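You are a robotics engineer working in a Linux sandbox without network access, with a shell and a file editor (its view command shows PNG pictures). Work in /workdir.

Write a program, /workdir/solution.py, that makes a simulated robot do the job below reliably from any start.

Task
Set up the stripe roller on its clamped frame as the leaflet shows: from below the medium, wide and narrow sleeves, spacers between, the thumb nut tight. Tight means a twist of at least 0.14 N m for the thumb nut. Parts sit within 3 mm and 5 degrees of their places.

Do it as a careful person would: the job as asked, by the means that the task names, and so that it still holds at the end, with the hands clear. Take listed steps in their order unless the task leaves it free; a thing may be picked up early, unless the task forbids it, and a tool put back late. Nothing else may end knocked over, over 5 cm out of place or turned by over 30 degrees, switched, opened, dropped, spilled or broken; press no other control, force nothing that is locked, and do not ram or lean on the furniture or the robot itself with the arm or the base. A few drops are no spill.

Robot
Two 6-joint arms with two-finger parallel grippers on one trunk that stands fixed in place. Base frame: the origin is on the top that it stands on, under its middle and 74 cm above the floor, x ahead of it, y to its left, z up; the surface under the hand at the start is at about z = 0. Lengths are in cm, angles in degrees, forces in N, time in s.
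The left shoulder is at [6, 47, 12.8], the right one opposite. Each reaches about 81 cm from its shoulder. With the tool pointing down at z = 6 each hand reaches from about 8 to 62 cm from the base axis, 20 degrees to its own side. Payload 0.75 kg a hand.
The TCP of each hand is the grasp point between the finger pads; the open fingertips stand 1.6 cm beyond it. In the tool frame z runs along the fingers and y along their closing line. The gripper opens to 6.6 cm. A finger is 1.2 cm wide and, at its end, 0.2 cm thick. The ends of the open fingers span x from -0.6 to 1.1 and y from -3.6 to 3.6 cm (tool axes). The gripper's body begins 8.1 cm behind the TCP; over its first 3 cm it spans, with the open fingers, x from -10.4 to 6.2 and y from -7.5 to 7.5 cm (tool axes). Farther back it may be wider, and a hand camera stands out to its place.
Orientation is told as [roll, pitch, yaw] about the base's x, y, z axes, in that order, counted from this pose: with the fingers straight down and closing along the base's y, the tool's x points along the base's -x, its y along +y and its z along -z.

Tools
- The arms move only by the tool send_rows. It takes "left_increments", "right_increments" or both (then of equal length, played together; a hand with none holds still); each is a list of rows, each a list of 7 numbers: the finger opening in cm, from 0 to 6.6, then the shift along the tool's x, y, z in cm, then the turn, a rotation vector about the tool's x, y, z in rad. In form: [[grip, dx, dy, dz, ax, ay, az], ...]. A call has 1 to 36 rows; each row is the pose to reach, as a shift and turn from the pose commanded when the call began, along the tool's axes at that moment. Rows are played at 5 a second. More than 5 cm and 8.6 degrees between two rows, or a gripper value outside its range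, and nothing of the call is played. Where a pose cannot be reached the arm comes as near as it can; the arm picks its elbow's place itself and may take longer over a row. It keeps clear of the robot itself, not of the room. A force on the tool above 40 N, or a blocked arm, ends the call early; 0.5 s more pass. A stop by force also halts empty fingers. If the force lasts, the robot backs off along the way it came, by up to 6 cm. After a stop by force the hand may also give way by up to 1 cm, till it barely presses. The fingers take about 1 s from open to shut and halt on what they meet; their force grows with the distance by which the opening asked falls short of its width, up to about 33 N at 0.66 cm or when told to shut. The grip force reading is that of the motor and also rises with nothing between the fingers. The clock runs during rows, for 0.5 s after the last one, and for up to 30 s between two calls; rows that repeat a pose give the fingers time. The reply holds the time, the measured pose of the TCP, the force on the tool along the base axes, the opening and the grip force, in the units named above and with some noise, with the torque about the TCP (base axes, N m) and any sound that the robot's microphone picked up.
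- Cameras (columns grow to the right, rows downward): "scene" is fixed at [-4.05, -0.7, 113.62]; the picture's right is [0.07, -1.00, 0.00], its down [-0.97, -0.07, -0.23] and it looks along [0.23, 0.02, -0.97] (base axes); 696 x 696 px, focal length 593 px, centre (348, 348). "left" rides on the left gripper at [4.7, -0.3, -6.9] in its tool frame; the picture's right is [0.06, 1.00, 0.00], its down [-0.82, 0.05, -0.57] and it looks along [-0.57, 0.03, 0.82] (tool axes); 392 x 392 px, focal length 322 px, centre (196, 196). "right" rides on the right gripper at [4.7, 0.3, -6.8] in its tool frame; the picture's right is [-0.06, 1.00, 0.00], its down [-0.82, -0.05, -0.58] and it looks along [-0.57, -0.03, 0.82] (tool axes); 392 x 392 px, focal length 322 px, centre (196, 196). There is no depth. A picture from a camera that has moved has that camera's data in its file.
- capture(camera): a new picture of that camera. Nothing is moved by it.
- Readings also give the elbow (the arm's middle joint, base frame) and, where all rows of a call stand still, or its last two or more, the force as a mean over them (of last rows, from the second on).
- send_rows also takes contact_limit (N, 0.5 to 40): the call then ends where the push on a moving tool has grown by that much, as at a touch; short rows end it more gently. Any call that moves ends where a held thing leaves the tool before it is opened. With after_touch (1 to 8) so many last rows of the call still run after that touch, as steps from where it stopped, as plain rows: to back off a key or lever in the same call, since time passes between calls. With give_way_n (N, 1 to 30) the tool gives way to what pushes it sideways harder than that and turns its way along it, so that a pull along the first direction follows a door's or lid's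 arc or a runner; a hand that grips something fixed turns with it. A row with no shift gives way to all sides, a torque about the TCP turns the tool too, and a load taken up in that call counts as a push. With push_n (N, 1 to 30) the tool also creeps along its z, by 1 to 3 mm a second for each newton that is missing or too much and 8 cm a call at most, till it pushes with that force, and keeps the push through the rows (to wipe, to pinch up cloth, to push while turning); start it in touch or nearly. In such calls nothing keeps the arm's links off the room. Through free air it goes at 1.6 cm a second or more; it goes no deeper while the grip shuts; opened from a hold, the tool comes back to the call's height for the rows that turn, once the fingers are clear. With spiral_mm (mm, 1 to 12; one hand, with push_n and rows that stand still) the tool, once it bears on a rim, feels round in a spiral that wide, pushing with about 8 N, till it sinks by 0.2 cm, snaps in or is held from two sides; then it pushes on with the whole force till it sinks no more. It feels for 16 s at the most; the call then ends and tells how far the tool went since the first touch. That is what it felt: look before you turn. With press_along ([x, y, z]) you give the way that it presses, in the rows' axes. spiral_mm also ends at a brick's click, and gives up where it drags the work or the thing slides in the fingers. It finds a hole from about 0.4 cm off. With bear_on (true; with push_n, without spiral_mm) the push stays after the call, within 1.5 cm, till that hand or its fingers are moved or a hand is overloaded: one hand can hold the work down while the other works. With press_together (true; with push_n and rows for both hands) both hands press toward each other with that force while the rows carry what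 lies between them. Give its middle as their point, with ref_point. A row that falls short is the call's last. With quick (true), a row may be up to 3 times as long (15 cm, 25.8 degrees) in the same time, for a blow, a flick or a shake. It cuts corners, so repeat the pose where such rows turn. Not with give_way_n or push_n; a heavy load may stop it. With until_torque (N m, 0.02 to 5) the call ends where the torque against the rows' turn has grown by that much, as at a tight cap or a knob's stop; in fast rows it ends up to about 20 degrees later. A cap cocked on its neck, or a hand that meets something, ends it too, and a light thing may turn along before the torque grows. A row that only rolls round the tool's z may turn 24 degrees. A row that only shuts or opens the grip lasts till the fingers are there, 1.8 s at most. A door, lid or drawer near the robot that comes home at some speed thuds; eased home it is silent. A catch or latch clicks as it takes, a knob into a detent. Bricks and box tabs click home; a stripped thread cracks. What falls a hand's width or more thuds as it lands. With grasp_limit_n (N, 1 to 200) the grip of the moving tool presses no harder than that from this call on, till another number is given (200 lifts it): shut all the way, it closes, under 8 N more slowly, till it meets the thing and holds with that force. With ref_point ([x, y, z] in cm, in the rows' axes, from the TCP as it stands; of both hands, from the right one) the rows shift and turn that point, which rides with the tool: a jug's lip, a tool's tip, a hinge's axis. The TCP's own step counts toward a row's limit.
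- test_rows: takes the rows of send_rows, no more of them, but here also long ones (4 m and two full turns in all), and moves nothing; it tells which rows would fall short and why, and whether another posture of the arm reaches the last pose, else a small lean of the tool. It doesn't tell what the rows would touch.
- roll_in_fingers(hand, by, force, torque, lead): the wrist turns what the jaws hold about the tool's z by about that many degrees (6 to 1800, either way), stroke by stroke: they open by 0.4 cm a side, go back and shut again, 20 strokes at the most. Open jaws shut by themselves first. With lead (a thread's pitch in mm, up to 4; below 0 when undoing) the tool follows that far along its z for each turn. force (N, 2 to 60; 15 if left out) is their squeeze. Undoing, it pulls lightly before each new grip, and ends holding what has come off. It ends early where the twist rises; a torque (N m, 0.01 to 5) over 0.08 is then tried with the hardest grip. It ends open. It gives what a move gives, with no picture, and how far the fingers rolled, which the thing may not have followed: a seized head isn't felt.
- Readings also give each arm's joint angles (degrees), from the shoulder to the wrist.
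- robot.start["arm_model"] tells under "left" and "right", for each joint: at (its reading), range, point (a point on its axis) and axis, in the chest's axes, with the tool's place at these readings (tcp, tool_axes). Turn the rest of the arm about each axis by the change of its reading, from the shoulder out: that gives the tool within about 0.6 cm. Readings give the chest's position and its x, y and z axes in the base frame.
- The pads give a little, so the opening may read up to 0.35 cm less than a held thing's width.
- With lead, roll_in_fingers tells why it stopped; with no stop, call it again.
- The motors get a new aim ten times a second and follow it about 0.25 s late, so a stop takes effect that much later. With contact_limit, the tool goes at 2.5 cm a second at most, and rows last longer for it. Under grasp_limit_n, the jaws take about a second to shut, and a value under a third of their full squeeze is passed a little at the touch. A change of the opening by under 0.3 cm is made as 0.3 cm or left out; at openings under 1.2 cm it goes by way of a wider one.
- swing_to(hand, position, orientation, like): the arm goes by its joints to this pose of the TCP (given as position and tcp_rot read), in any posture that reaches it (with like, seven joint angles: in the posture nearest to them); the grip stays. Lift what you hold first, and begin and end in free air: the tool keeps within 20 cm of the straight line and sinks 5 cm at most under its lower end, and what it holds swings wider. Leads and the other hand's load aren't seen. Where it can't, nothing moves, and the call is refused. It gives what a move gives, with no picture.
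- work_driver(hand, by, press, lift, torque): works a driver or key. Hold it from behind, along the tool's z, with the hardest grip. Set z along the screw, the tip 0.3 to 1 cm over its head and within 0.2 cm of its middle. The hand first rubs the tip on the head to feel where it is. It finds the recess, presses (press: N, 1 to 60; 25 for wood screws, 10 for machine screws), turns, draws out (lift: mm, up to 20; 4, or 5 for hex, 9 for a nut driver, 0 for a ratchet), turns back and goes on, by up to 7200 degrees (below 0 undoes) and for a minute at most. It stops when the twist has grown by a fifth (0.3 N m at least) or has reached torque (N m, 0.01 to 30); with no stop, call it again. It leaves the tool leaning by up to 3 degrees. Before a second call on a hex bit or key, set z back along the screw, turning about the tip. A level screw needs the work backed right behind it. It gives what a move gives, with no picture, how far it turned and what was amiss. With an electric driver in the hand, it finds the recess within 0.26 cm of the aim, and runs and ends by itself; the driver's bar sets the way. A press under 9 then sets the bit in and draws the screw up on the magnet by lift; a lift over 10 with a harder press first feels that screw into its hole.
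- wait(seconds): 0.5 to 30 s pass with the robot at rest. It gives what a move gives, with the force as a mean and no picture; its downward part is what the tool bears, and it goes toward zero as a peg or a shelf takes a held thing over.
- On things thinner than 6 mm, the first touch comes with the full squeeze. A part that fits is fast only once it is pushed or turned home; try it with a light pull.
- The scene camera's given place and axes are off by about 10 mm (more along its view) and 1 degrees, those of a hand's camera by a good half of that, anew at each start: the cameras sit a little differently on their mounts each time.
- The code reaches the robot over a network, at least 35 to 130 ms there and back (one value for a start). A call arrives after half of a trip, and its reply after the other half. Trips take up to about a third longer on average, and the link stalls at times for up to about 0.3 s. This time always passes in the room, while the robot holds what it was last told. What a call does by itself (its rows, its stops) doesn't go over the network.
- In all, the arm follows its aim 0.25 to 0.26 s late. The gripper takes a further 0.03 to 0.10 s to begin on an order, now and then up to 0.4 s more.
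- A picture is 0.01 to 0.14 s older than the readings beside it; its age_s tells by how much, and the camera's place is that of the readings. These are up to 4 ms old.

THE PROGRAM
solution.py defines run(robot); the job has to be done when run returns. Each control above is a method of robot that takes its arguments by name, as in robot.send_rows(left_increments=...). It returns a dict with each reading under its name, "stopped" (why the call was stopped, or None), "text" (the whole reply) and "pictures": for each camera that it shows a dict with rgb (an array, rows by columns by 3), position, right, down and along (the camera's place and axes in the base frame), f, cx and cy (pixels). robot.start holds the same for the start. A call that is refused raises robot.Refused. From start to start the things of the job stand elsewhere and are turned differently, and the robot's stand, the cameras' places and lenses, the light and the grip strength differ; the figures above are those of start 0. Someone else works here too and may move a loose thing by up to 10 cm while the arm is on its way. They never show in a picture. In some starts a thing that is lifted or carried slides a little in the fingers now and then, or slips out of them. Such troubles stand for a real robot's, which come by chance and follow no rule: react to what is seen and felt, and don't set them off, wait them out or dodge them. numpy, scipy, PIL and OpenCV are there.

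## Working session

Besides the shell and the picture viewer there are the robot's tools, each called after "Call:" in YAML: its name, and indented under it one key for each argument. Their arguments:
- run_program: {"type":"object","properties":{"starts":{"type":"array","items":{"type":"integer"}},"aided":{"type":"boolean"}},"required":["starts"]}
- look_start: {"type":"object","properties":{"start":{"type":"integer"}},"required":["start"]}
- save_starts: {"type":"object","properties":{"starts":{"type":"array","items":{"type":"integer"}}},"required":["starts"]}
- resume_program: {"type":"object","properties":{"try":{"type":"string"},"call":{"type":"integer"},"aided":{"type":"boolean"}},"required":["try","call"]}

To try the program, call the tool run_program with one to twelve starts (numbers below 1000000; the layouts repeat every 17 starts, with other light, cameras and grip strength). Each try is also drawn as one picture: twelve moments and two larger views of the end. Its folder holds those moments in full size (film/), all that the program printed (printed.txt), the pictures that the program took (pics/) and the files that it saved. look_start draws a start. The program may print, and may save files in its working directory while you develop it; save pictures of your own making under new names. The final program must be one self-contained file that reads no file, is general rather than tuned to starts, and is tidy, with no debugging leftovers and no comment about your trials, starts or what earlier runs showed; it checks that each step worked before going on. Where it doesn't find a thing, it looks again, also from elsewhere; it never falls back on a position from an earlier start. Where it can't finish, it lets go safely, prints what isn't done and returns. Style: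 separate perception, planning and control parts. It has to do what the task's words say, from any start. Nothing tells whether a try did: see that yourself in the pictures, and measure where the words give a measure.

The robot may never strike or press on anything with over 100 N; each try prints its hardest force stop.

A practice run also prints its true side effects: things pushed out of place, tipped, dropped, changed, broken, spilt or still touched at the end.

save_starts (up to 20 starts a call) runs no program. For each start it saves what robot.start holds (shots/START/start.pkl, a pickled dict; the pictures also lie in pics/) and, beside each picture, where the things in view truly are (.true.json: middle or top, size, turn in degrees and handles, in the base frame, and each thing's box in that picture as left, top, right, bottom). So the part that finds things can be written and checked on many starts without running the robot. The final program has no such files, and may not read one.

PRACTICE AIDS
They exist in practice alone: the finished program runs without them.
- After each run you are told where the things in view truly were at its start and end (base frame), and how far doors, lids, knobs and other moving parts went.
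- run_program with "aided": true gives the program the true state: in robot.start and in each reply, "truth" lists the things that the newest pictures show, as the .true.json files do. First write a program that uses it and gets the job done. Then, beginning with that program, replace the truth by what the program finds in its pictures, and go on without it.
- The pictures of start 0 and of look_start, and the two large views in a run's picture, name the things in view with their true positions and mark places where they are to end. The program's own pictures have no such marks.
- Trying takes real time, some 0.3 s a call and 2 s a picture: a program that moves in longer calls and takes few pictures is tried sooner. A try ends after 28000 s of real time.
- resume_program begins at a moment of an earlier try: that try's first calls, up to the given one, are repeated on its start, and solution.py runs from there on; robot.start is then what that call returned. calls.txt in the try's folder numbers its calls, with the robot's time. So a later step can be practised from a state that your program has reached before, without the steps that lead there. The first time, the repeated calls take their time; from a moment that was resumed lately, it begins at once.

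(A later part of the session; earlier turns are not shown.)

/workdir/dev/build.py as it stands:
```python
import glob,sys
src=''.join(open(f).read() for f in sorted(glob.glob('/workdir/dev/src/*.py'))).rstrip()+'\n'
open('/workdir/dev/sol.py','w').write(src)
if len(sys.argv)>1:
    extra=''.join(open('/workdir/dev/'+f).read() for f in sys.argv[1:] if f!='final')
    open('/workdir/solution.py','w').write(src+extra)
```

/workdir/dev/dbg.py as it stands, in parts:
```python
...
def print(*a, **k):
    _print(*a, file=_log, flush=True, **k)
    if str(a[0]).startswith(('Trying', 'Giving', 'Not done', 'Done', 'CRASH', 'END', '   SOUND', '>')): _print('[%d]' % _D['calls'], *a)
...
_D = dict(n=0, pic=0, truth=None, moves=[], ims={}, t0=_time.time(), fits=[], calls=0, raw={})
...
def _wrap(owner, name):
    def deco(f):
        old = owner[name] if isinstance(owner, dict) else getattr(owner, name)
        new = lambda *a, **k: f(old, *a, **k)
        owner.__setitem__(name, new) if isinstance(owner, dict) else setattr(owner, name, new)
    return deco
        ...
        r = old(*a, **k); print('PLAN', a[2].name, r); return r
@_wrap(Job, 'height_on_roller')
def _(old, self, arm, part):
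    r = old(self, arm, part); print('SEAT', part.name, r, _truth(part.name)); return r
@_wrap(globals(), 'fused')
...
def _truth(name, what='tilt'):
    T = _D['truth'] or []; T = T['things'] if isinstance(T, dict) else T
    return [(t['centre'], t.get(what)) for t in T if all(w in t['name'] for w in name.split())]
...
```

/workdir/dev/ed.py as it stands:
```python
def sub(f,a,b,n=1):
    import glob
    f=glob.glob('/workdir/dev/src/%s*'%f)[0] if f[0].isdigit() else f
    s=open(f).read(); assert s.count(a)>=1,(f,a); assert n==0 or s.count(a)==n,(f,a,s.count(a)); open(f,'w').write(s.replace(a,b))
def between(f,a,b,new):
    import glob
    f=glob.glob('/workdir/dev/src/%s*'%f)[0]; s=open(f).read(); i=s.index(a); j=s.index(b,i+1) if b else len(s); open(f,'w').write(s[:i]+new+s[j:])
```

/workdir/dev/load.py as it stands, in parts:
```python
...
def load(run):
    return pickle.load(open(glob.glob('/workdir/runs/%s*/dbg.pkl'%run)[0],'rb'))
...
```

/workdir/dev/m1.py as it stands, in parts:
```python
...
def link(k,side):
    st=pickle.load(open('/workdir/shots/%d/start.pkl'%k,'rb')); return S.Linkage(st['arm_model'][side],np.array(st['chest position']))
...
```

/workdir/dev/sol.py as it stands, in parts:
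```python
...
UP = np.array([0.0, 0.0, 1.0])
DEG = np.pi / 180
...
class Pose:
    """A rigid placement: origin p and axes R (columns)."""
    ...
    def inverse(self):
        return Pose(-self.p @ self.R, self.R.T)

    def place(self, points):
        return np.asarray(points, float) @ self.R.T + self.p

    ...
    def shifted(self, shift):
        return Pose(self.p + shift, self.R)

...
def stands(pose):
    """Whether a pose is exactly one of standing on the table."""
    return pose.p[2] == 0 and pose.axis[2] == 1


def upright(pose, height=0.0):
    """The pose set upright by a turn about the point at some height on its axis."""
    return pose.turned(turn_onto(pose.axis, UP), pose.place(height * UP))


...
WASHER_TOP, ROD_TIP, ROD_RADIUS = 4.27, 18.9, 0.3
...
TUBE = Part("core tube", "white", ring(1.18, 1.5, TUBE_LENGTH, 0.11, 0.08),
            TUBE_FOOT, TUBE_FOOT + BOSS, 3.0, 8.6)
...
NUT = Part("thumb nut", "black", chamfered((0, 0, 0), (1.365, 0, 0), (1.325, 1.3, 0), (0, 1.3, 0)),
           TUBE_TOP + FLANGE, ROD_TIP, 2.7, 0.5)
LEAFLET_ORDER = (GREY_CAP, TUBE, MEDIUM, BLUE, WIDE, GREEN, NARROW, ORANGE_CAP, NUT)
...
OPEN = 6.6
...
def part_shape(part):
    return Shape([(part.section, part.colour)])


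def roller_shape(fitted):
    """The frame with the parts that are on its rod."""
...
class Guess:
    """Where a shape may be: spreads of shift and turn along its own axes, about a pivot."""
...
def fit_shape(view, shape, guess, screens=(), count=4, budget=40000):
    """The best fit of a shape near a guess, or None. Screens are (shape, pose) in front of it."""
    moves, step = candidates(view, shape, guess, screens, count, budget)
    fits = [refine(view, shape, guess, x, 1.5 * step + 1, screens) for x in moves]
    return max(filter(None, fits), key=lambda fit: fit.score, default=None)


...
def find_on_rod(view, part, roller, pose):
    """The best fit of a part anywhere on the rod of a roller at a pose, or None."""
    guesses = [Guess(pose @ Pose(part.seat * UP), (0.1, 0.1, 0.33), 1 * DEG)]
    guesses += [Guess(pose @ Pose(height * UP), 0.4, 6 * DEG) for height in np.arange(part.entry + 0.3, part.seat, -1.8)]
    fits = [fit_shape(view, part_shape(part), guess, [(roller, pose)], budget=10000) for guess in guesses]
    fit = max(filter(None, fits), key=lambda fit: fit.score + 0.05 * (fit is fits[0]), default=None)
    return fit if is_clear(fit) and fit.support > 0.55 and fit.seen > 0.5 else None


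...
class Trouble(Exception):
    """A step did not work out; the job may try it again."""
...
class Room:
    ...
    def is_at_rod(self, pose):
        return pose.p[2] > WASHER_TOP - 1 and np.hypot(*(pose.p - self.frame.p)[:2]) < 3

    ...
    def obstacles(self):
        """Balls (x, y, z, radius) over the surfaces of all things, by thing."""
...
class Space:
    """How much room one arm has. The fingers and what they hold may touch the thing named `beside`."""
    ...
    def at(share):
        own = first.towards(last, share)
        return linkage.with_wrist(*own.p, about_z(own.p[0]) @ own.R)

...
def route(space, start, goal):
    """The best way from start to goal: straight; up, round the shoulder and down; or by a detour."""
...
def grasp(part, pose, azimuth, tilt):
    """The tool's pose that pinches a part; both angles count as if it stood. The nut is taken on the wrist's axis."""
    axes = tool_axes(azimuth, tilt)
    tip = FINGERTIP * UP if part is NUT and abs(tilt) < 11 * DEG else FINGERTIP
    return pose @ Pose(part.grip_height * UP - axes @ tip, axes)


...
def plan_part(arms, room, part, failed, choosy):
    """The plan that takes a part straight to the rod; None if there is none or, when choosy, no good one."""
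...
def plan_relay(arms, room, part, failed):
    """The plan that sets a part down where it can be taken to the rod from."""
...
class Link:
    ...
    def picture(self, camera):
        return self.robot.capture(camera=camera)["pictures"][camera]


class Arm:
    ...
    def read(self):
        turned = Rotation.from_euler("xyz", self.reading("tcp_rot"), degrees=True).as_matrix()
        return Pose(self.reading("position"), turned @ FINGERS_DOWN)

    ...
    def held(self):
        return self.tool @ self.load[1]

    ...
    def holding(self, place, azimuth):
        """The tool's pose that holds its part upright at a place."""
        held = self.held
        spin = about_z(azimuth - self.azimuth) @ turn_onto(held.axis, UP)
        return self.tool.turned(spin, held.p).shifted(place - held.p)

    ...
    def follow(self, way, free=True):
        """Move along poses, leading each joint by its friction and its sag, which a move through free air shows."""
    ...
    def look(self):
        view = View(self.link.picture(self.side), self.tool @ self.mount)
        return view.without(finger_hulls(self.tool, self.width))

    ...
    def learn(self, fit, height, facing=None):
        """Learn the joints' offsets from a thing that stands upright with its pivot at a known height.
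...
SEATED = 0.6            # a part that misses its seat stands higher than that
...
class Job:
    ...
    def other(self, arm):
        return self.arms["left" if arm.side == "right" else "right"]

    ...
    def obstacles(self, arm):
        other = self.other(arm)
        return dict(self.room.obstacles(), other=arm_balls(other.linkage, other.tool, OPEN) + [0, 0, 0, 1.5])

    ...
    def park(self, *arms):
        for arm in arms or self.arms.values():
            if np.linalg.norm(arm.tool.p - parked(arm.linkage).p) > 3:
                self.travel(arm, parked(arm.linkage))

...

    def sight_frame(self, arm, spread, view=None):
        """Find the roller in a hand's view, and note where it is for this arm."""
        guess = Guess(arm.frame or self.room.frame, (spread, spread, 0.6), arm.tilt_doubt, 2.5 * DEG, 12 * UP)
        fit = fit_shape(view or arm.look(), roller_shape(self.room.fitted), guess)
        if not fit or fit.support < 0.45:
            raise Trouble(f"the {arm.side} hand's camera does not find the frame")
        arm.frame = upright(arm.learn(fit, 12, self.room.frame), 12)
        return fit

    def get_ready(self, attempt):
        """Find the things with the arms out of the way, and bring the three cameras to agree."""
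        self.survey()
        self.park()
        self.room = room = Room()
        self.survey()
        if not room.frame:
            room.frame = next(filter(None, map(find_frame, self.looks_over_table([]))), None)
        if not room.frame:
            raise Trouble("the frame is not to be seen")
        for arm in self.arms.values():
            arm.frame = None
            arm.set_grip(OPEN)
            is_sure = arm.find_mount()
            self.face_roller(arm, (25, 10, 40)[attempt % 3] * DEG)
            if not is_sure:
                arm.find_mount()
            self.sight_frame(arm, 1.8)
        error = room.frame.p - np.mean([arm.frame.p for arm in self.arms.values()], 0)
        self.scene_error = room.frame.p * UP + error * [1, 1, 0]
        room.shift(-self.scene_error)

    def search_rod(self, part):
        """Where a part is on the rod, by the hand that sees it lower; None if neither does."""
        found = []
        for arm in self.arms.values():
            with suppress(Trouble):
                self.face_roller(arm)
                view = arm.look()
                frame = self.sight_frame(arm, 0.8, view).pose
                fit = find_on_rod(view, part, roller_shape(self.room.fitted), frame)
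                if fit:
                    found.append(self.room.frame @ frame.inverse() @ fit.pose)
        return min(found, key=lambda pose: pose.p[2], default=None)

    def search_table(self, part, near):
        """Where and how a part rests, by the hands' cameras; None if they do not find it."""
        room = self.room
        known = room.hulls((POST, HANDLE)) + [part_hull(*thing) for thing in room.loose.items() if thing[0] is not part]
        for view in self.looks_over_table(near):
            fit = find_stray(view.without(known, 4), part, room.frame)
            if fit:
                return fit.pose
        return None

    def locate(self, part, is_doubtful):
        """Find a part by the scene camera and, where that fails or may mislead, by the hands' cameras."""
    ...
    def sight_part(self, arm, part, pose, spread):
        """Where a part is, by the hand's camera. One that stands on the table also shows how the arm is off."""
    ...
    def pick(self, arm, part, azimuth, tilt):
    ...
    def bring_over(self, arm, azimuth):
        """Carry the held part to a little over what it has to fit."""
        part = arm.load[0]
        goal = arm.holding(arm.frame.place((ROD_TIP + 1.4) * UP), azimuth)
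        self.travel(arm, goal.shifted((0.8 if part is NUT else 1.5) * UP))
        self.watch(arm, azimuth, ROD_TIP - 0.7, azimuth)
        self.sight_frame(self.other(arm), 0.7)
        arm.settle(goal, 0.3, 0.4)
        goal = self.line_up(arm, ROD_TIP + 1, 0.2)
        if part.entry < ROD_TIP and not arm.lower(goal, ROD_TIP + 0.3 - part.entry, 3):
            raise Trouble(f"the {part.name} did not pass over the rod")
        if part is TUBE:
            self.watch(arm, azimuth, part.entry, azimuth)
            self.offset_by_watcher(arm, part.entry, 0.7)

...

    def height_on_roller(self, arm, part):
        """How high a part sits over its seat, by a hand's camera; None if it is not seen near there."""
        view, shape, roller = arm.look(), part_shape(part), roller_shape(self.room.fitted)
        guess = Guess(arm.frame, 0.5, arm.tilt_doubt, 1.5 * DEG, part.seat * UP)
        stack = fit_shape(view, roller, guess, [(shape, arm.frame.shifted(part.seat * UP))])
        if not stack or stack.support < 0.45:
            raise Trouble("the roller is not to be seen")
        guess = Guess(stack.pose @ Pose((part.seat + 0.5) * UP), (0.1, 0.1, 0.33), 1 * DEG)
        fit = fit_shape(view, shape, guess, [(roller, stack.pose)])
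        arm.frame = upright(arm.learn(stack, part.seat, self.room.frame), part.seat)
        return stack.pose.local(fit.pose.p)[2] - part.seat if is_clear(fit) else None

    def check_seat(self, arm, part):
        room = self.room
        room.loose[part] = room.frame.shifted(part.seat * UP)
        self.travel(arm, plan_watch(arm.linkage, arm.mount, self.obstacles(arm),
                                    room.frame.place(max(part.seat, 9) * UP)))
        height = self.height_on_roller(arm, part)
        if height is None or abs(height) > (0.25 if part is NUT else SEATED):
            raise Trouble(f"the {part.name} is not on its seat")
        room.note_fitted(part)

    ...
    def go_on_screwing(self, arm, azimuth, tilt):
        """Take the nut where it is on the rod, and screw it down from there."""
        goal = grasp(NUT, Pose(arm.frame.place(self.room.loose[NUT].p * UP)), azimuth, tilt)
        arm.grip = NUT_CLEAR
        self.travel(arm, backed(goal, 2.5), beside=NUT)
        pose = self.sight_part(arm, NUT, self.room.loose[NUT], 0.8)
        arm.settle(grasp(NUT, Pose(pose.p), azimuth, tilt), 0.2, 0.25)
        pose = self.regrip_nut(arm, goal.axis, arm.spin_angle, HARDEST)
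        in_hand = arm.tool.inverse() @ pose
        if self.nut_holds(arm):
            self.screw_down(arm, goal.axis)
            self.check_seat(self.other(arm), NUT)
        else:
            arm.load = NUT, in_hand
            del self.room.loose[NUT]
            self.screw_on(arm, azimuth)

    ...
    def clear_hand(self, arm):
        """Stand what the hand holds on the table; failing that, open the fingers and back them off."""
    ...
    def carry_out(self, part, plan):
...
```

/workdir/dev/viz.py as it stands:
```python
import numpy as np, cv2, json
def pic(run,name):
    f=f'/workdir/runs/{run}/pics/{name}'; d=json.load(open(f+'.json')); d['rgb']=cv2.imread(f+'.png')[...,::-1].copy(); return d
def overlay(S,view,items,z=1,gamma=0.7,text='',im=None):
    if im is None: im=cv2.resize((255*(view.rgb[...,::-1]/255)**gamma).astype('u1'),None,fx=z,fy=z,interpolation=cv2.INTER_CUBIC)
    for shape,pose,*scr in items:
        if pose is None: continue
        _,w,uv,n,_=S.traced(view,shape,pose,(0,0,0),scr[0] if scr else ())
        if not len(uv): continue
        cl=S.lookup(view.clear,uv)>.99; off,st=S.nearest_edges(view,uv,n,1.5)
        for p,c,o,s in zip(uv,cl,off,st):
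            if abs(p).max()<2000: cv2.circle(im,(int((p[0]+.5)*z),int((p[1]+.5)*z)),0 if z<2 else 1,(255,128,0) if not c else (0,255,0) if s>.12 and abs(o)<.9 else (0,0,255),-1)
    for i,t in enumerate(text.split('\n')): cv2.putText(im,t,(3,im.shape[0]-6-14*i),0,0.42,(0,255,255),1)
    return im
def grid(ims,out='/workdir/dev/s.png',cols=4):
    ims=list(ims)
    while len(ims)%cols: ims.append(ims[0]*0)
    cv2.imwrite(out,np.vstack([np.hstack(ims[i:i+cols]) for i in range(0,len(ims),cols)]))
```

```bash
cd /workdir/dev; cat > e.py <<'EOF'
from ed import *
between('70','    def sight_frame(','    def get_ready(','''    def sight_frame(self, arm, view, spread, screens=()):
        """Find the roller in a hand's view, and note where it is for this arm."""
        guess = Guess(arm.frame or self.room.frame, (spread, spread, 0.6), arm.tilt_doubt, 2.5 * DEG, 12 * UP)
        fit = fit_shape(view, roller_shape(self.room.fitted), guess, screens)
        if not fit or fit.support < 0.45:
            raise Trouble(f"the {arm.side} hand's camera does not find the frame")
        arm.frame = upright(arm.learn(fit, 12, self.room.frame), 12)
        return fit.pose

    def sight_on_rod(self, arm, part):
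        """Where a part is on the rod, by a hand's camera; None if it is not seen there."""
        view = arm.look()
        frame = self.sight_frame(arm, view, 0.6, [(part_shape(part), arm.frame.shifted(part.seat * UP))])
        fit = find_on_rod(view, part, roller_shape(self.room.fitted), frame)
        return fit and self.room.frame @ frame.inverse() @ fit.pose

''')
sub('70','self.sight_frame(arm, 1.8)','self.sight_frame(arm, arm.look(), 1.8)')
sub('70','self.sight_frame(self.other(arm), 0.7)','self.sight_frame(self.other(arm), self.other(arm).look(), 0.7)')
between('70','''                view = arm.look()
                frame = self.sight_frame(arm, 0.8''','    def search_table','''                found.append(self.sight_on_rod(arm, part))
        return min(filter(None, found), key=lambda pose: pose.p[2], default=None)

''')
between('70','    def height_on_roller(','    def check_seat(','')
sub('70','''        height = self.height_on_roller(arm, part)
        if height is None or abs(height) > (0.25 if part is NUT else SEATED):''','''        pose = self.sight_on_rod(arm, part)
        if not pose or abs(pose.p[2] - part.seat) > (0.25 if part is NUT else SEATED):''')
sub('40','pose @ Pose(part.seat * UP), (0.1','pose @ Pose((part.seat + 0.4) * UP), (0.1')
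sub('70','''        goal = grasp(NUT, Pose(arm.frame.place(self.room.loose[NUT].p * UP)), azimuth, tilt)
''','''        pose = Pose(arm.frame.place(self.room.loose[NUT].p * UP))
        goal = grasp(NUT, pose, azimuth, tilt)
''')
sub('70','self.sight_part(arm, NUT, self.room.loose[NUT], 0.8)','self.sight_part(arm, NUT, pose, 0.8)')
sub('dbg.py',"""@_wrap(Job, 'height_on_roller')
def _(old, self, arm, part):
    r = old(self, arm, part); print('SEAT', part.name, r, _truth(part.name)); return r""","""@_wrap(Job, 'sight_on_rod')
def _(old, self, arm, part):
    r = old(self, arm, part); print('SEAT', part.name, r and r.p - self.room.frame.p - part.seat * UP, _truth(part.name)); return r""")
EOF
python3 e.py; cat > lint.py <<'EOF'
import ast,builtins,sys,re,symtable
src=open('/workdir/dev/sol.py').read(); t=symtable.symtable(src,'s','exec'); top={s.get_name() for s in t.get_symbols() if s.is_assigned() or s.is_imported() or s.is_namespace()}
used=set()
def walk(x):
    for s in x.get_symbols():
        if s.is_referenced() and (s.is_global() or x is t):
            used.add(s.get_name())
            if s.get_name() not in top and not hasattr(builtins,s.get_name()): print('undefined',s.get_name(),'in',x.get_name())
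        if x is not t and x.get_type()=='function' and s.is_local() and not s.is_referenced() and not s.get_name().startswith(('_','.')) and s.get_name()!='self' and not any(s.get_name() in [q.get_name() for q in c.get_symbols()] for c in x.get_children()): print('unused local',s.get_name(),'in',x.get_name())
    for c in x.get_children(): walk(c)
walk(t); print('unused top',sorted(top-used-{'run'}))
tree=ast.parse(src); attrs={n.attr for n in ast.walk(tree) if isinstance(n,ast.Attribute)}
print('unused methods',[f.name for c in tree.body if isinstance(c,ast.ClassDef) for f in c.body if isinstance(f,ast.FunctionDef) and f.name not in attrs and not f.name.startswith('__')])
meth={f.name for c in tree.body if isinstance(c,ast.ClassDef) for f in c.body if isinstance(f,ast.FunctionDef)}|{n.attr for n in ast.walk(tree) if isinstance(n,ast.Attribute) and isinstance(n.ctx,ast.Store)}|{f.target.id for c in tree.body if isinstance(c,ast.ClassDef) for f in c.body if isinstance(f,ast.AnnAssign)}
print('unknown attrs',{n.attr for n in ast.walk(tree) if isinstance(n,ast.Attribute) and isinstance(n.value,ast.Name) and n.value.id in('self','arm','room','part','job') and n.attr not in meth})
print('long',[i+1 for i,l in enumerate(src.split('\n')) if len(l)>120], 'lines',src.count('\n'))
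EOF
cat > ex2.py <<'EOF'

# dev experiment: let parts fall on the carry, then find them and stand them up again
def _exp(robot):
    job = Job(robot); job.get_ready(0); room = job.room; rng = np.random.default_rng(int(abs(robot.start['left_position'][0]) * 1000 + abs(robot.start['right_position'][1]) * 77))
    parts = [TUBE] + [LEAFLET_ORDER[i] for i in rng.permutation([0, 2, 3, 4, 5, 6, 7, 8])]
    for part in parts:
        try:
            job.locate(part, False)
            plan = plan_part(job.arms, room, part, [], False) or plan_relay(job.arms, room, part, []); arm = job.arms[plan.side]
            job.pick(arm, part, plan.pick_azimuth, plan.tilt)
            goal = arm.holding(arm.frame.place((ROD_TIP + 2.9) * UP), plan.put_azimuth) if plan.place is None else arm.holding(plan.place + 5 * UP, plan.put_azimuth)
            way = route(Space(arm.linkage, job.obstacles(arm), arm.width, arm.load), arm.tool, goal); k = rng.integers(3, max(4, len(way) - 2))
            arm.follow(way[:k]); at = arm.held.p; arm.grip = OPEN; arm.follow(way[k:k + 2]); arm.grip = 1.0
            job.clear_hand(arm); job.park(); job.link.picture('scene')
            print('>DROP', part.name, 'from', at.round(0), _truth(part.name))
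            pose = job.locate(part, False)
            if not stands(pose) and not room.is_at_rod(pose):
                plan = plan_relay(job.arms, room, part, []); job.carry_out(part, plan); job.park(); job.link.picture('scene')
                print('>STOOD', part.name, _truth(part.name))
            if room.is_at_rod(pose): room.loose.pop(part)
        except Trouble as e:
            print('>FAIL', part.name, e)
            for a in job.arms.values(): job.clear_hand(a)
def run(robot):
    try: _exp(robot)
    except Exception: print('CRASH', _tb.format_exc())
    finally:
        _pickle.dump(dict(strays=_D.get('strays'), moves=_D['moves'], fits=_D['fits'], raw=_D['raw']), open('dbg.pkl', 'wb')); print('END calls', _D['calls'], 'real %.0f' % (_time.time() - _D['t0']))
EOF
python3 build.py dbg.py ex2.py; python3 lint.py; python3 - <<'EOF'
import json,glob
f=sorted(glob.glob('/workdir/shots/0/pics/*true.json'))[0]; d=json.load(open(f)); d=d['things'] if isinstance(d,dict) else d; print(d[0])
EOF
```

```text
unused local side in finger_slice
unused local eye in surface
unused local around in surface
unused local corners in spread
unused local tool in finger_hulls
unused local width in finger_hulls
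unused local side in finger_hulls
unused local step in fit_shape
unused local colour in find_parts
unused local tops in find_parts
unused local blobs in find_stray
unused local view in find_on_rod
unused local roller in find_on_rod
unused local step in box_balls
unused local corners in box_balls
unused local rim in cylinder_balls
unused local width in finger_boxes
unused local cuts in finger_boxes
unused local side in finger_boxes
unused local beside in __init__
unused local foot in __init__
unused local swing in raised
unused local linkage in azimuths
unused local point in azimuths
unused local malus in plan_pick
unused local other_azimuth in plan_watch
unused local best_tilt in plan_watch
unused local tilts in leans
unused local failed in leans
unused local things in free_spots
unused local arm in without_robot
unused local azimuth in watch
unused top []
unused methods []
unknown attrs {'__dict__'}
long [756, 760, 779, 795, 1028, 1269, 1501, 1667] lines 2123
{'name': 'grey end cap', 'centre': [40.5, -6.0, 1.1], 'size': [4.9, 4.9, 2.1], 'yaw': -124.0, 'tilt': 0, 'foot_top_z': [0.0, 2.1]}
```

Call:
run_program:
  starts: [0,1,3,4]
  aided: true

```text
start 0: the program ran to its end; ended at 406 s after 234 calls; force stops 0; side effects: none; picture: runs/025_start0/film.png
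truly, at the start (base frame, cm): grey end cap middle [40.5, -6.0, 1.1], turned -124.0 degrees; orange end cap middle [39.2, -27.5, 1.1], turned -131.0 degrees; core tube middle [14.9, -20.5, 6.0], turned -80.0 degrees; medium roller sleeve middle [21.6, 13.5, 1.3], turned -122.0 degrees; blue spacer middle [22.4, -22.5, 1.2], turned 130.0 degrees; wide roller sleeve middle [33.5, 20.6, 2.1], turned 56.0 degrees; green spacer middle [19.4, -30.0, 0.7], turned -73.0 degrees; narrow roller sleeve middle [30.0, 32.1, 0.7], turned -69.0 degrees; thumb nut middle [35.5, 10.9, 0.8], turned 143.0 degrees; leaflet middle [51.8, 21.4, 13.3], turned -85.0 degrees; red tester pot middle [22.5, 70.0, 1.5], turned -85.0 degrees; right window middle [76.2, 55.3, 53.7], turned to 0.0 degrees (shut 0.0, open 40.0)
truly, at the end (base frame, cm): 
truly, parts that move: right window turns from 0 (shut) to 40 (open) degrees: 0 at the start, 0 to 0 on the way, 0 at the end
[34]    SOUND[34] ['heard: thud']
[38] >DROP core tube from [ 13. -18.  15.] [([15.4, -2.3, 1.6], 90)]
[43] >search_rod core tube None truth [([15.4, -2.3, 1.6], 90)]
[46] >search_table core tube (array([ 8.37, -5.14,  2.99]), array([ 0.93,  0.37, -0.05])) truth [([15.4, -2.3, 1.6], 90)]
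[73] >STOOD core tube []
[90] >DROP narrow sleeve from [31. 19. 13.] []
[103]    SOUND[103] ['heard: thud']
[107] >DROP blue spacer from [ 22. -22.  11.] []
[121]    SOUND[121] ['heard: thud']
[124] >DROP green spacer from [ 21. -28.  21.] []
[138]    SOUND[138] ['heard: thud']
[141] >DROP orange end cap from [ 38. -17.  21.] []
[146] >search_rod orange end cap None truth []
[155] >search_table orange end cap (array([ 66.  , -32.24,   0.4 ]), array([ 0.53, -0.32,  0.78])) truth []
[156] >FAIL orange end cap no hand can take the orange end cap from where it is
[166] >FAIL medium sleeve the medium sleeve is not where it was
[191]    SOUND[191] ['heard: thud']
[194] >DROP wide sleeve from [32. 20. 19.] []
[213]    SOUND[213] ['heard: thud']
[216] >DROP thumb nut from [35. 10. 19.] []
[230]    SOUND[230] ['heard: thud']
[233] >DROP grey end cap from [37.  2. 21.] []
[234] END calls 234 real 307

start 1: the program ran to its end; ended at 317 s after 182 calls; force stops 0; side effects: sr long on the floor; picture: runs/025_start1/film.png
truly, at the start (base frame, cm): grey end cap middle [12.7, 7.0, 1.1], turned 139.0 degrees; orange end cap middle [19.2, -8.8, 1.1], turned -143.0 degrees; core tube middle [41.4, -28.4, 6.0], turned -50.0 degrees; medium roller sleeve middle [15.3, 21.2, 1.3], turned -85.0 degrees; blue spacer middle [19.9, -21.7, 1.2], turned -16.0 degrees; wide roller sleeve middle [31.9, 22.2, 2.1], turned 97.0 degrees; green spacer middle [21.4, -37.8, 0.7], turned -17.0 degrees; narrow roller sleeve middle [30.7, 38.2, 0.7], turned -64.0 degrees; thumb nut middle [32.5, 10.8, 0.8], turned -135.0 degrees; red tester pot middle [22.5, 70.0, 1.5], turned -85.0 degrees; leaflet middle [51.8, 19.6, 13.3], turned -82.0 degrees; blue tester pot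 middle [12.5, 71.0, 1.5], turned -110.0 degrees
truly, at the end (base frame, cm): grey end cap middle [20.6, 1.1, 1.1], turned 165.0 degrees; orange end cap middle [-2.2, -8.7, 1.1], turned -48.0 degrees; core tube middle [47.5, -6.7, 1.6], turned -90.0 degrees; medium roller sleeve middle [29.1, 9.9, 1.3], turned 40.0 degrees; blue spacer middle [-37.2, 11.1, -72.8], turned 20.0 degrees; wide roller sleeve middle [17.1, 5.5, 2.1], turned 83.0 degrees; green spacer middle [42.4, -21.7, 0.7], turned -68.0 degrees; narrow roller sleeve middle [33.3, 21.7, 0.7], turned -74.0 degrees; thumb nut middle [33.3, 10.9, 0.8], turned -134.0 degrees; leaflet middle [51.8, 19.6, 13.3], turned -82.0 degrees; blue tester pot middle [12.5, 71.0, 1.5], turned -110.0 degrees
[27]    SOUND[27] ['heard: thud']
[30] >DROP core tube from [34. -6. 18.] [([47.5, -6.7, 1.6], 90)]
[35] >search_rod core tube None truth [([47.5, -6.7, 1.6], 90)]
[38] >search_table core tube (array([52.71, -6.11,  1.95]), array([-1.  ,  0.02,  0.  ])) truth [([47.5, -6.7, 1.6], 90)]
[39] >FAIL core tube no hand can take the core tube from where it is
[54]    SOUND[54] ['heard: thud']
[57] >DROP grey end cap from [21.  1. 21.] [([20.6, 1.1, 1.1], 0)]
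[70]    SOUND[70] ['heard: thud']
[72]    SOUND[72] ['heard: thud']
[73] >DROP blue spacer from [ 19. -21.  21.] [([-37.2, 11.1, -72.8], 0)]
[86]    SOUND[86] ['heard: thud']
[89] >DROP orange end cap from [25. -6. 21.] [([-2.2, -8.7, 1.1], 180)]
[102]    SOUND[102] ['heard: thud']
[105] >DROP thumb nut from [32. 10. 22.] [([32.8, 10.6, 0.8], 0)]
[118]    SOUND[118] ['heard: thud']
[121] >DROP medium sleeve from [28.  1. 21.] [([29.1, 9.9, 1.3], 180)]
[126] >search_rod medium sleeve None truth [([29.1, 9.9, 1.3], 180)]
[129] >search_table medium sleeve (array([28.85, 10.45, -0.07]), array([-0.02, -0.01,  1.  ])) truth [([29.1, 9.9, 1.3], 180)]
[142]    SOUND[142] ['heard: thud, thud']
[145] >DROP green spacer from [ 32. -20.  21.] [([42.4, -21.7, 0.7], 180)]
[161]    SOUND[161] ['heard: thud']
[164] >DROP wide sleeve from [26.  9. 19.] [([17.1, 5.5, 2.1], 180)]
[177]    SOUND[177] ['heard: thud']
[181] >DROP narrow sleeve from [33. 23. 13.] [([33.3, 21.7, 0.7], 0)]
[182] END calls 182 real 258

start 3: the program ran to its end; ended at 398 s after 223 calls; force stops 0; side effects: none; picture: runs/025_start3/film.png
truly, at the start (base frame, cm): grey end cap middle [27.5, 7.0, 1.1], turned 141.0 degrees; orange end cap middle [13.1, 2.0, 1.1], turned 167.0 degrees; core tube middle [16.2, -16.5, 6.0], turned 148.0 degrees; medium roller sleeve middle [15.3, 10.2, 1.3], turned -88.0 degrees; blue spacer middle [23.4, -9.6, 1.2], turned -27.0 degrees; wide roller sleeve middle [35.7, 20.6, 2.1], turned -179.0 degrees; green spacer middle [31.6, -30.8, 0.7], turned -45.0 degrees; narrow roller sleeve middle [17.5, 23.3, 0.7], turned -136.0 degrees; thumb nut middle [28.1, 13.9, 0.8], turned 44.0 degrees; leaflet middle [53.2, 12.7, 13.3], turned -97.0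 degrees; right window middle [76.2, 55.3, 53.7], turned to 0.0 degrees (shut 0.0, open 40.0)
truly, at the end (base frame, cm): grey end cap middle [27.5, 7.0, 1.1], turned 141.0 degrees; orange end cap middle [13.6, 0.5, 1.1], turned 65.0 degrees; core tube middle [22.9, -14.5, 2.5], turned 116.0 degrees; medium roller sleeve middle [16.5, 10.2, 1.3], turned -87.0 degrees; blue spacer middle [17.3, -10.5, 1.2], turned -32.0 degrees; wide roller sleeve middle [29.3, 18.7, 2.1], turned 178.0 degrees; green spacer middle [30.4, -28.4, 0.7], turned -51.0 degrees; narrow roller sleeve middle [26.0, 4.9, 1.9], turned -106.0 degrees; thumb nut middle [9.4, -23.7, 1.4], turned -178.0 degrees; leaflet middle [53.2, 12.7, 13.3], turned -97.0 degrees
truly, parts that move: right window turns from 0 (shut) to 40 (open) degrees: 0 at the start, 0 to 0 on the way, 0 at the end
[31] >DROP core tube from [ 17. -16.   9.] [([22.9, -14.5, 2.5], 80)]
[36] >search_rod core tube None truth [([22.9, -14.5, 2.5], 80)]
[39] >search_table core tube (array([ 16.69, -14.99,  -1.63]), array([0.93, 0.32, 0.15])) truth [([22.9, -14.5, 2.5], 80)]
[40] >FAIL core tube no hand can take the core tube from where it is
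[47] >FAIL blue spacer the blue spacer is not where it was
[65]    SOUND[65] ['heard: thud']
[68] >DROP medium sleeve from [16. 10. 20.] [([16.5, 10.2, 1.3], 0)]
[82]    SOUND[82] ['heard: thud']
[86] >DROP wide sleeve from [29. 18. 10.] [([29.3, 18.7, 2.1], 0)]
[100]    SOUND[100] ['heard: thud']
[103] >DROP narrow sleeve from [27.  5. 21.] [([26.0, 4.9, 1.9], 29)]
[127]    SOUND[127] ['heard: thud']
[131] >DROP thumb nut from [ 10. -20.  14.] [([9.4, -23.7, 1.4], 90)]
[149]    SOUND[149] ['heard: thud']
[152] >DROP orange end cap from [28. -1. 22.] [([10.1, -3.7, 1.1], 0)]
[157] >search_rod orange end cap None truth [([10.1, -3.7, 1.1], 0)]
[162] >search_table orange end cap (array([10.18, -4.35,  0.49]), array([0.04, 0.15, 0.99])) truth [([10.1, -3.7, 1.1], 0)]
[192] >STOOD orange end cap [([13.6, 0.5, 1.1], 0)]
[206]    SOUND[206] ['heard: thud']
[209] >DROP green spacer from [ 32. -31.  22.] [([30.4, -28.4, 0.7], 0)]
[215] >search_rod grey end cap None truth [([27.5, 7.0, 1.1], 0)]
[220] >search_table grey end cap (array([ 37.64, -16.32,   1.7 ]), array([0.91, 0.42, 0.01])) truth [([27.5, 7.0, 1.1], 0)]
[221] >FAIL grey end cap no hand can take the grey end cap from where it is
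[223] END calls 223 real 327

start 4: the program ran to its end; ended at 446 s after 234 calls; force stops 0; side effects: sr nut on the floor; picture: runs/025_start4/film.png
truly, at the start (base frame, cm): grey end cap middle [36.5, -15.6, 1.1], turned -7.0 degrees; orange end cap middle [5.9, -10.9, 1.1], turned 98.0 degrees; core tube middle [19.0, -35.8, 6.0], turned -124.0 degrees; medium roller sleeve middle [10.2, 14.1, 1.3], turned -116.0 degrees; blue spacer middle [15.8, -5.8, 1.2], turned -78.0 degrees; wide roller sleeve middle [21.4, 12.1, 2.1], turned -111.0 degrees; green spacer middle [18.6, -16.6, 0.7], turned 127.0 degrees; narrow roller sleeve middle [21.7, 32.4, 0.7], turned 13.0 degrees; thumb nut middle [33.1, 0.5, 0.8], turned -67.0 degrees; leaflet middle [46.9, 21.1, 13.3], turned -90.0 degrees; right window middle [71.2, 55.3, 53.7], turned to 0.0 degrees (shut 0.0, open 40.0)
truly, at the end (base frame, cm): grey end cap middle [36.6, -15.6, 1.1], turned -14.0 degrees; orange end cap middle [5.3, -14.8, 1.1], turned 97.0 degrees; core tube middle [27.7, -5.4, 7.5], turned 65.0 degrees; medium roller sleeve middle [25.7, 4.4, 2.0], turned -130.0 degrees; blue spacer middle [17.7, 4.7, 1.2], turned -76.0 degrees; wide roller sleeve middle [21.5, 12.1, 2.1], turned -110.0 degrees; green spacer middle [25.7, -2.2, 2.8], turned 149.0 degrees; narrow roller sleeve middle [29.3, 12.3, 0.7], turned -48.0 degrees; leaflet middle [46.9, 21.1, 13.3], turned -90.0 degrees; right window middle [71.2, 55.3, 53.7], turned to 0.0 degrees (shut 0.0, open 40.0)
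truly, parts that move: right window turns from 0 (shut) to 40 (open) degrees: 0 at the start, 0 to 0 on the way, 0 at the end
[26]    SOUND[26] ['heard: thud']
[29] >DROP core tube from [28. -7. 19.] [([27.7, -6.6, 7.5], 0)]
[34] >search_rod core tube None truth [([27.7, -6.6, 7.5], 0)]
[37] >search_table core tube (array([28.24, -6.72,  2.11]), array([-0.01,  0.  ,  1.  ])) truth [([27.7, -6.6, 7.5], 0)]
[49] >FAIL core tube the fingers did not close on the core tube
[65]    SOUND[65] ['heard: thud']
[69] >DROP blue spacer from [17.  5. 10.] [([17.6, 5.2, 1.2], 0)]
[95] >DROP orange end cap from [  6. -15.   3.] [([5.3, -14.8, 1.1], 0)]
[109]    SOUND[109] ['heard: thud']
[112] >DROP medium sleeve from [19.  9. 18.] [([25.7, 4.4, 2.0], 162)]
[129] >DROP grey end cap from [ 37. -15.   9.] [([36.6, -15.6, 1.1], 0)]
[145]    SOUND[145] ['heard: thud']
[146]    SOUND[146] ['heard: thud, thud']
[148] >DROP thumb nut from [26. -1. 24.] [([-81.2, -8.3, -73.2], 180)]
[153] >search_rod thumb nut None truth []
[156] >search_table thumb nut (array([25.39, 10.92,  0.64]), array([-0.19, -0.29,  0.94])) truth []
[161] >FAIL thumb nut the thumb nut is not where it was
[178]    SOUND[178] ['heard: thud']
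[181] >DROP narrow sleeve from [26.  7. 21.] [([29.3, 12.3, 0.7], 180)]
[194]    SOUND[194] ['heard: thud, thud']
[197] >DROP green spacer from [26. -3. 33.] [([25.7, -2.2, 2.8], 19)]
[202] >search_rod green spacer None truth [([25.7, -2.2, 2.8], 19)]
[205] >search_table green spacer (array([26.49, -2.65,  2.56]), array([0.05, 0.33, 0.94])) truth [([25.7, -2.2, 2.8], 19)]
[212] >FAIL green spacer the green spacer is not where it was
[230]    SOUND[230] ['heard: thud']
[233] >DROP wide sleeve from [21. 12. 17.] [([21.5, 12.1, 2.1], 0)]
[234] END calls 234 real 351
```

```bash
cd /workdir/dev; ./lg 025_start4 36 50 150 | grep -v learn; ./lg 025_start4 205 212 150; python3 - <<'EOF'
import glob,cv2,numpy as np,os
L=[('4',37),('4',45),('4',48),('4',156),('4',205),('4',212),('0',155),('0',166),('3',39),('3',220),('3',162),('0',46)]
ims=[]
for s,n in L:
    have={int(os.path.basename(f).split('_')[0]):f for f in glob.glob('/workdir/runs/025_start%s/fit/*.jpg'%s)}
    ims.append(cv2.imread(have[min(have,key=lambda h:abs(h-n))]))
cv2.imwrite('s.png',np.vstack([np.hstack(ims[i:i+4]) for i in range(0,12,4)]))
EOF
```

```text
 mv[36] r n7 travel err [ 0.1 0.25 -0.08] [ 0.2 -0.6 0.3] lead [0.15 0.21 0.27] F [-0.9 -3. -1.5] w 6.57
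 fit 037_right find_stray s0.81 c0.39 v1.00 (array([28.24, -6.72, 2.11]), array([-0.01, 0. , 1. ])) 1.0s [([27.7, -6.6, 7.5], 0)]
>search_table core tube (array([28.24, -6.72, 2.11]), array([-0.01, 0. , 1. ])) truth [([27.7, -6.6, 7.5], 0)]
 mv[38] r n23 travel err [-0.23 0.05 0.04] [ 1.6 0.3 -0.8] lead [ 0.46 -0.04 0.32] F [-1.6 0.9 -1.2] w 6.57
PLAN core tube Plan(side='right', tilt=0.4886921905584123, pick_azimuth=np.float64(0.8917060403592527), put_azimuth=np.float64(1.5897043995098046), pl
== pick call 38 sim 88 real 68
 mv[39] r n20 travel err [-0.38 0.28 0.02] [-0.5 -0.6 0.6] lead [0.16 0.4 0.31] F [-0.4 -1.8 -1. ] w 5.17
 fit 040_right sight_part s0.61 c0.30 v0.79 d [-0.35 -0.43 -0.15] tilt [5.63 4.31] 0.2s
 mv[41] r n7 settle err [ 0.41 -0.27 -0.03] [ 0.2 -0.3 -0.4] lead [0.27 0.45 0.32] F [-1.3 -2.1 0.4] w 5.17
 mv[42] r n1 settle err [0.05 0.14 0.03] [ 0. -0.1 0.5] lead [-0.21 0.54 0.3 ] F [-0.9 -2.5 -0.7] w 5.17
 st[42] r calls 2 miss [0.05 0.14 0.03] askew 0.5 bend 91
 fit 043_right sight_part s0.55 c0.19 v0.87 d [ 0.07 0.09 -0.04] tilt [6.07 4.93] 0.2s
 mv[44] r n4 settle err [-0.09 -0.07 -0.05] [-0.2 0.2 -0.5] lead [0.4 0.51 0.34] F [-0.7 -2.3 0.9] w 5.17
 st[44] r calls 1 miss [-0.09 -0.07 -0.05] askew 0.6 bend 91
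 fit 045_right sight_part s0.48 c0.17 v0.90 d [-0.21 -0.08 0.01] tilt [3.88 3.29] 0.2s
 mv[46] r n1 settle err [-0.08 0.02 -0.08] [-0. 0. 0.4] lead [-0.24 0.17 0.67] F [1.4 1.7 0.2] w 5.17
 st[46] r calls 1 miss [-0.08 0.02 -0.08] askew 0.4 bend 94
 [47] send_rows stopped=stopped in row 2 (right hand): the held thing left the tool; the commanded pose is now the measured one | []
 grip[47] right 0.0 -> 0.0 25.4
== clear_hand call 47 sim 102 real 77
 grip[48] right 4.6 -> 4.64 0.1
 mv[49] r n4 _ err [-0.05 0.45 0.48] [ 1.1 -0.1 -0. ] lead [-0. 0.2 0.95] F [-0.1 0. -1.9] w 4.64
>FAIL core tube the fingers did not close on the core tube
== clear_hand call 49 sim 105 real 79
 grip[50] left 6.6 -> 6.59 0.1
== clear_hand call 50 sim 106 real 80
 fit 205_right find_stray s0.81 c0.63 v0.96 (array([26.49, -2.65, 2.56]), array([0.05, 0.33, 0.94])) 0.8s [([25.7, -2.2, 2.8], 19)]
>search_table green spacer (array([26.49, -2.65, 2.56]), array([0.05, 0.33, 0.94])) truth [([25.7, -2.2, 2.8], 19)]
 mv[206] r n22 travel err [-0.32 0.09 -0.51] [ 1.4 1. -0.3] lead [ 0.58 -0.12 0.69] F [-2.5 -0.5 -1. ] w 6.57
PLAN green spacer Plan(side='left', tilt=0.6108652381980153, pick_azimuth=np.float64(-1.7030789002111484), put_azimuth=np.float64(-0.9189152521823377)
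== pick call 206 sim 394 real 316
 mv[207] l n23 travel err [-0.42 0.44 -0.63] [ 1.1 0.2 -0.4] lead [ 0. -0.68 0.6 ] F [-1.5 1.2 0.6] w 6.29
 fit 208_left sight_part s0.66 c0.50 v1.00 d [-0.96 0.46 -0.31] tilt [ 2.62 19.1 ] 0.1s
 mv[209] l n7 settle err [-0.02 -0.04 -0.05] [-0.1 0.2 -0.2] lead [-0.06 -0.68 0.64] F [-1.3 2.1 0.8] w 6.29
 st[209] l calls 1 miss [-0.02 -0.04 -0.05] askew 0.3 bend 105
 fit 210_left sight_part s0.41 c0.44 v1.00 d [-0.1 -0.1 0.02] tilt [ 3.02 18.03] 0.1s
== clear_hand call 210 sim 410 real 325
 grip[211] left 6.6 -> 6.57 0.0
 mv[212] l n4 _ err [ 0.13 0.01 -0.16] [ 0.2 -0.2 0.3] lead [-0.04 -0. 1.09] F [ 1.5 -1.3 -1.8] w 6.57
>FAIL green spacer the green spacer is not where it was
== clear_hand call 212 sim 413 real 326
```

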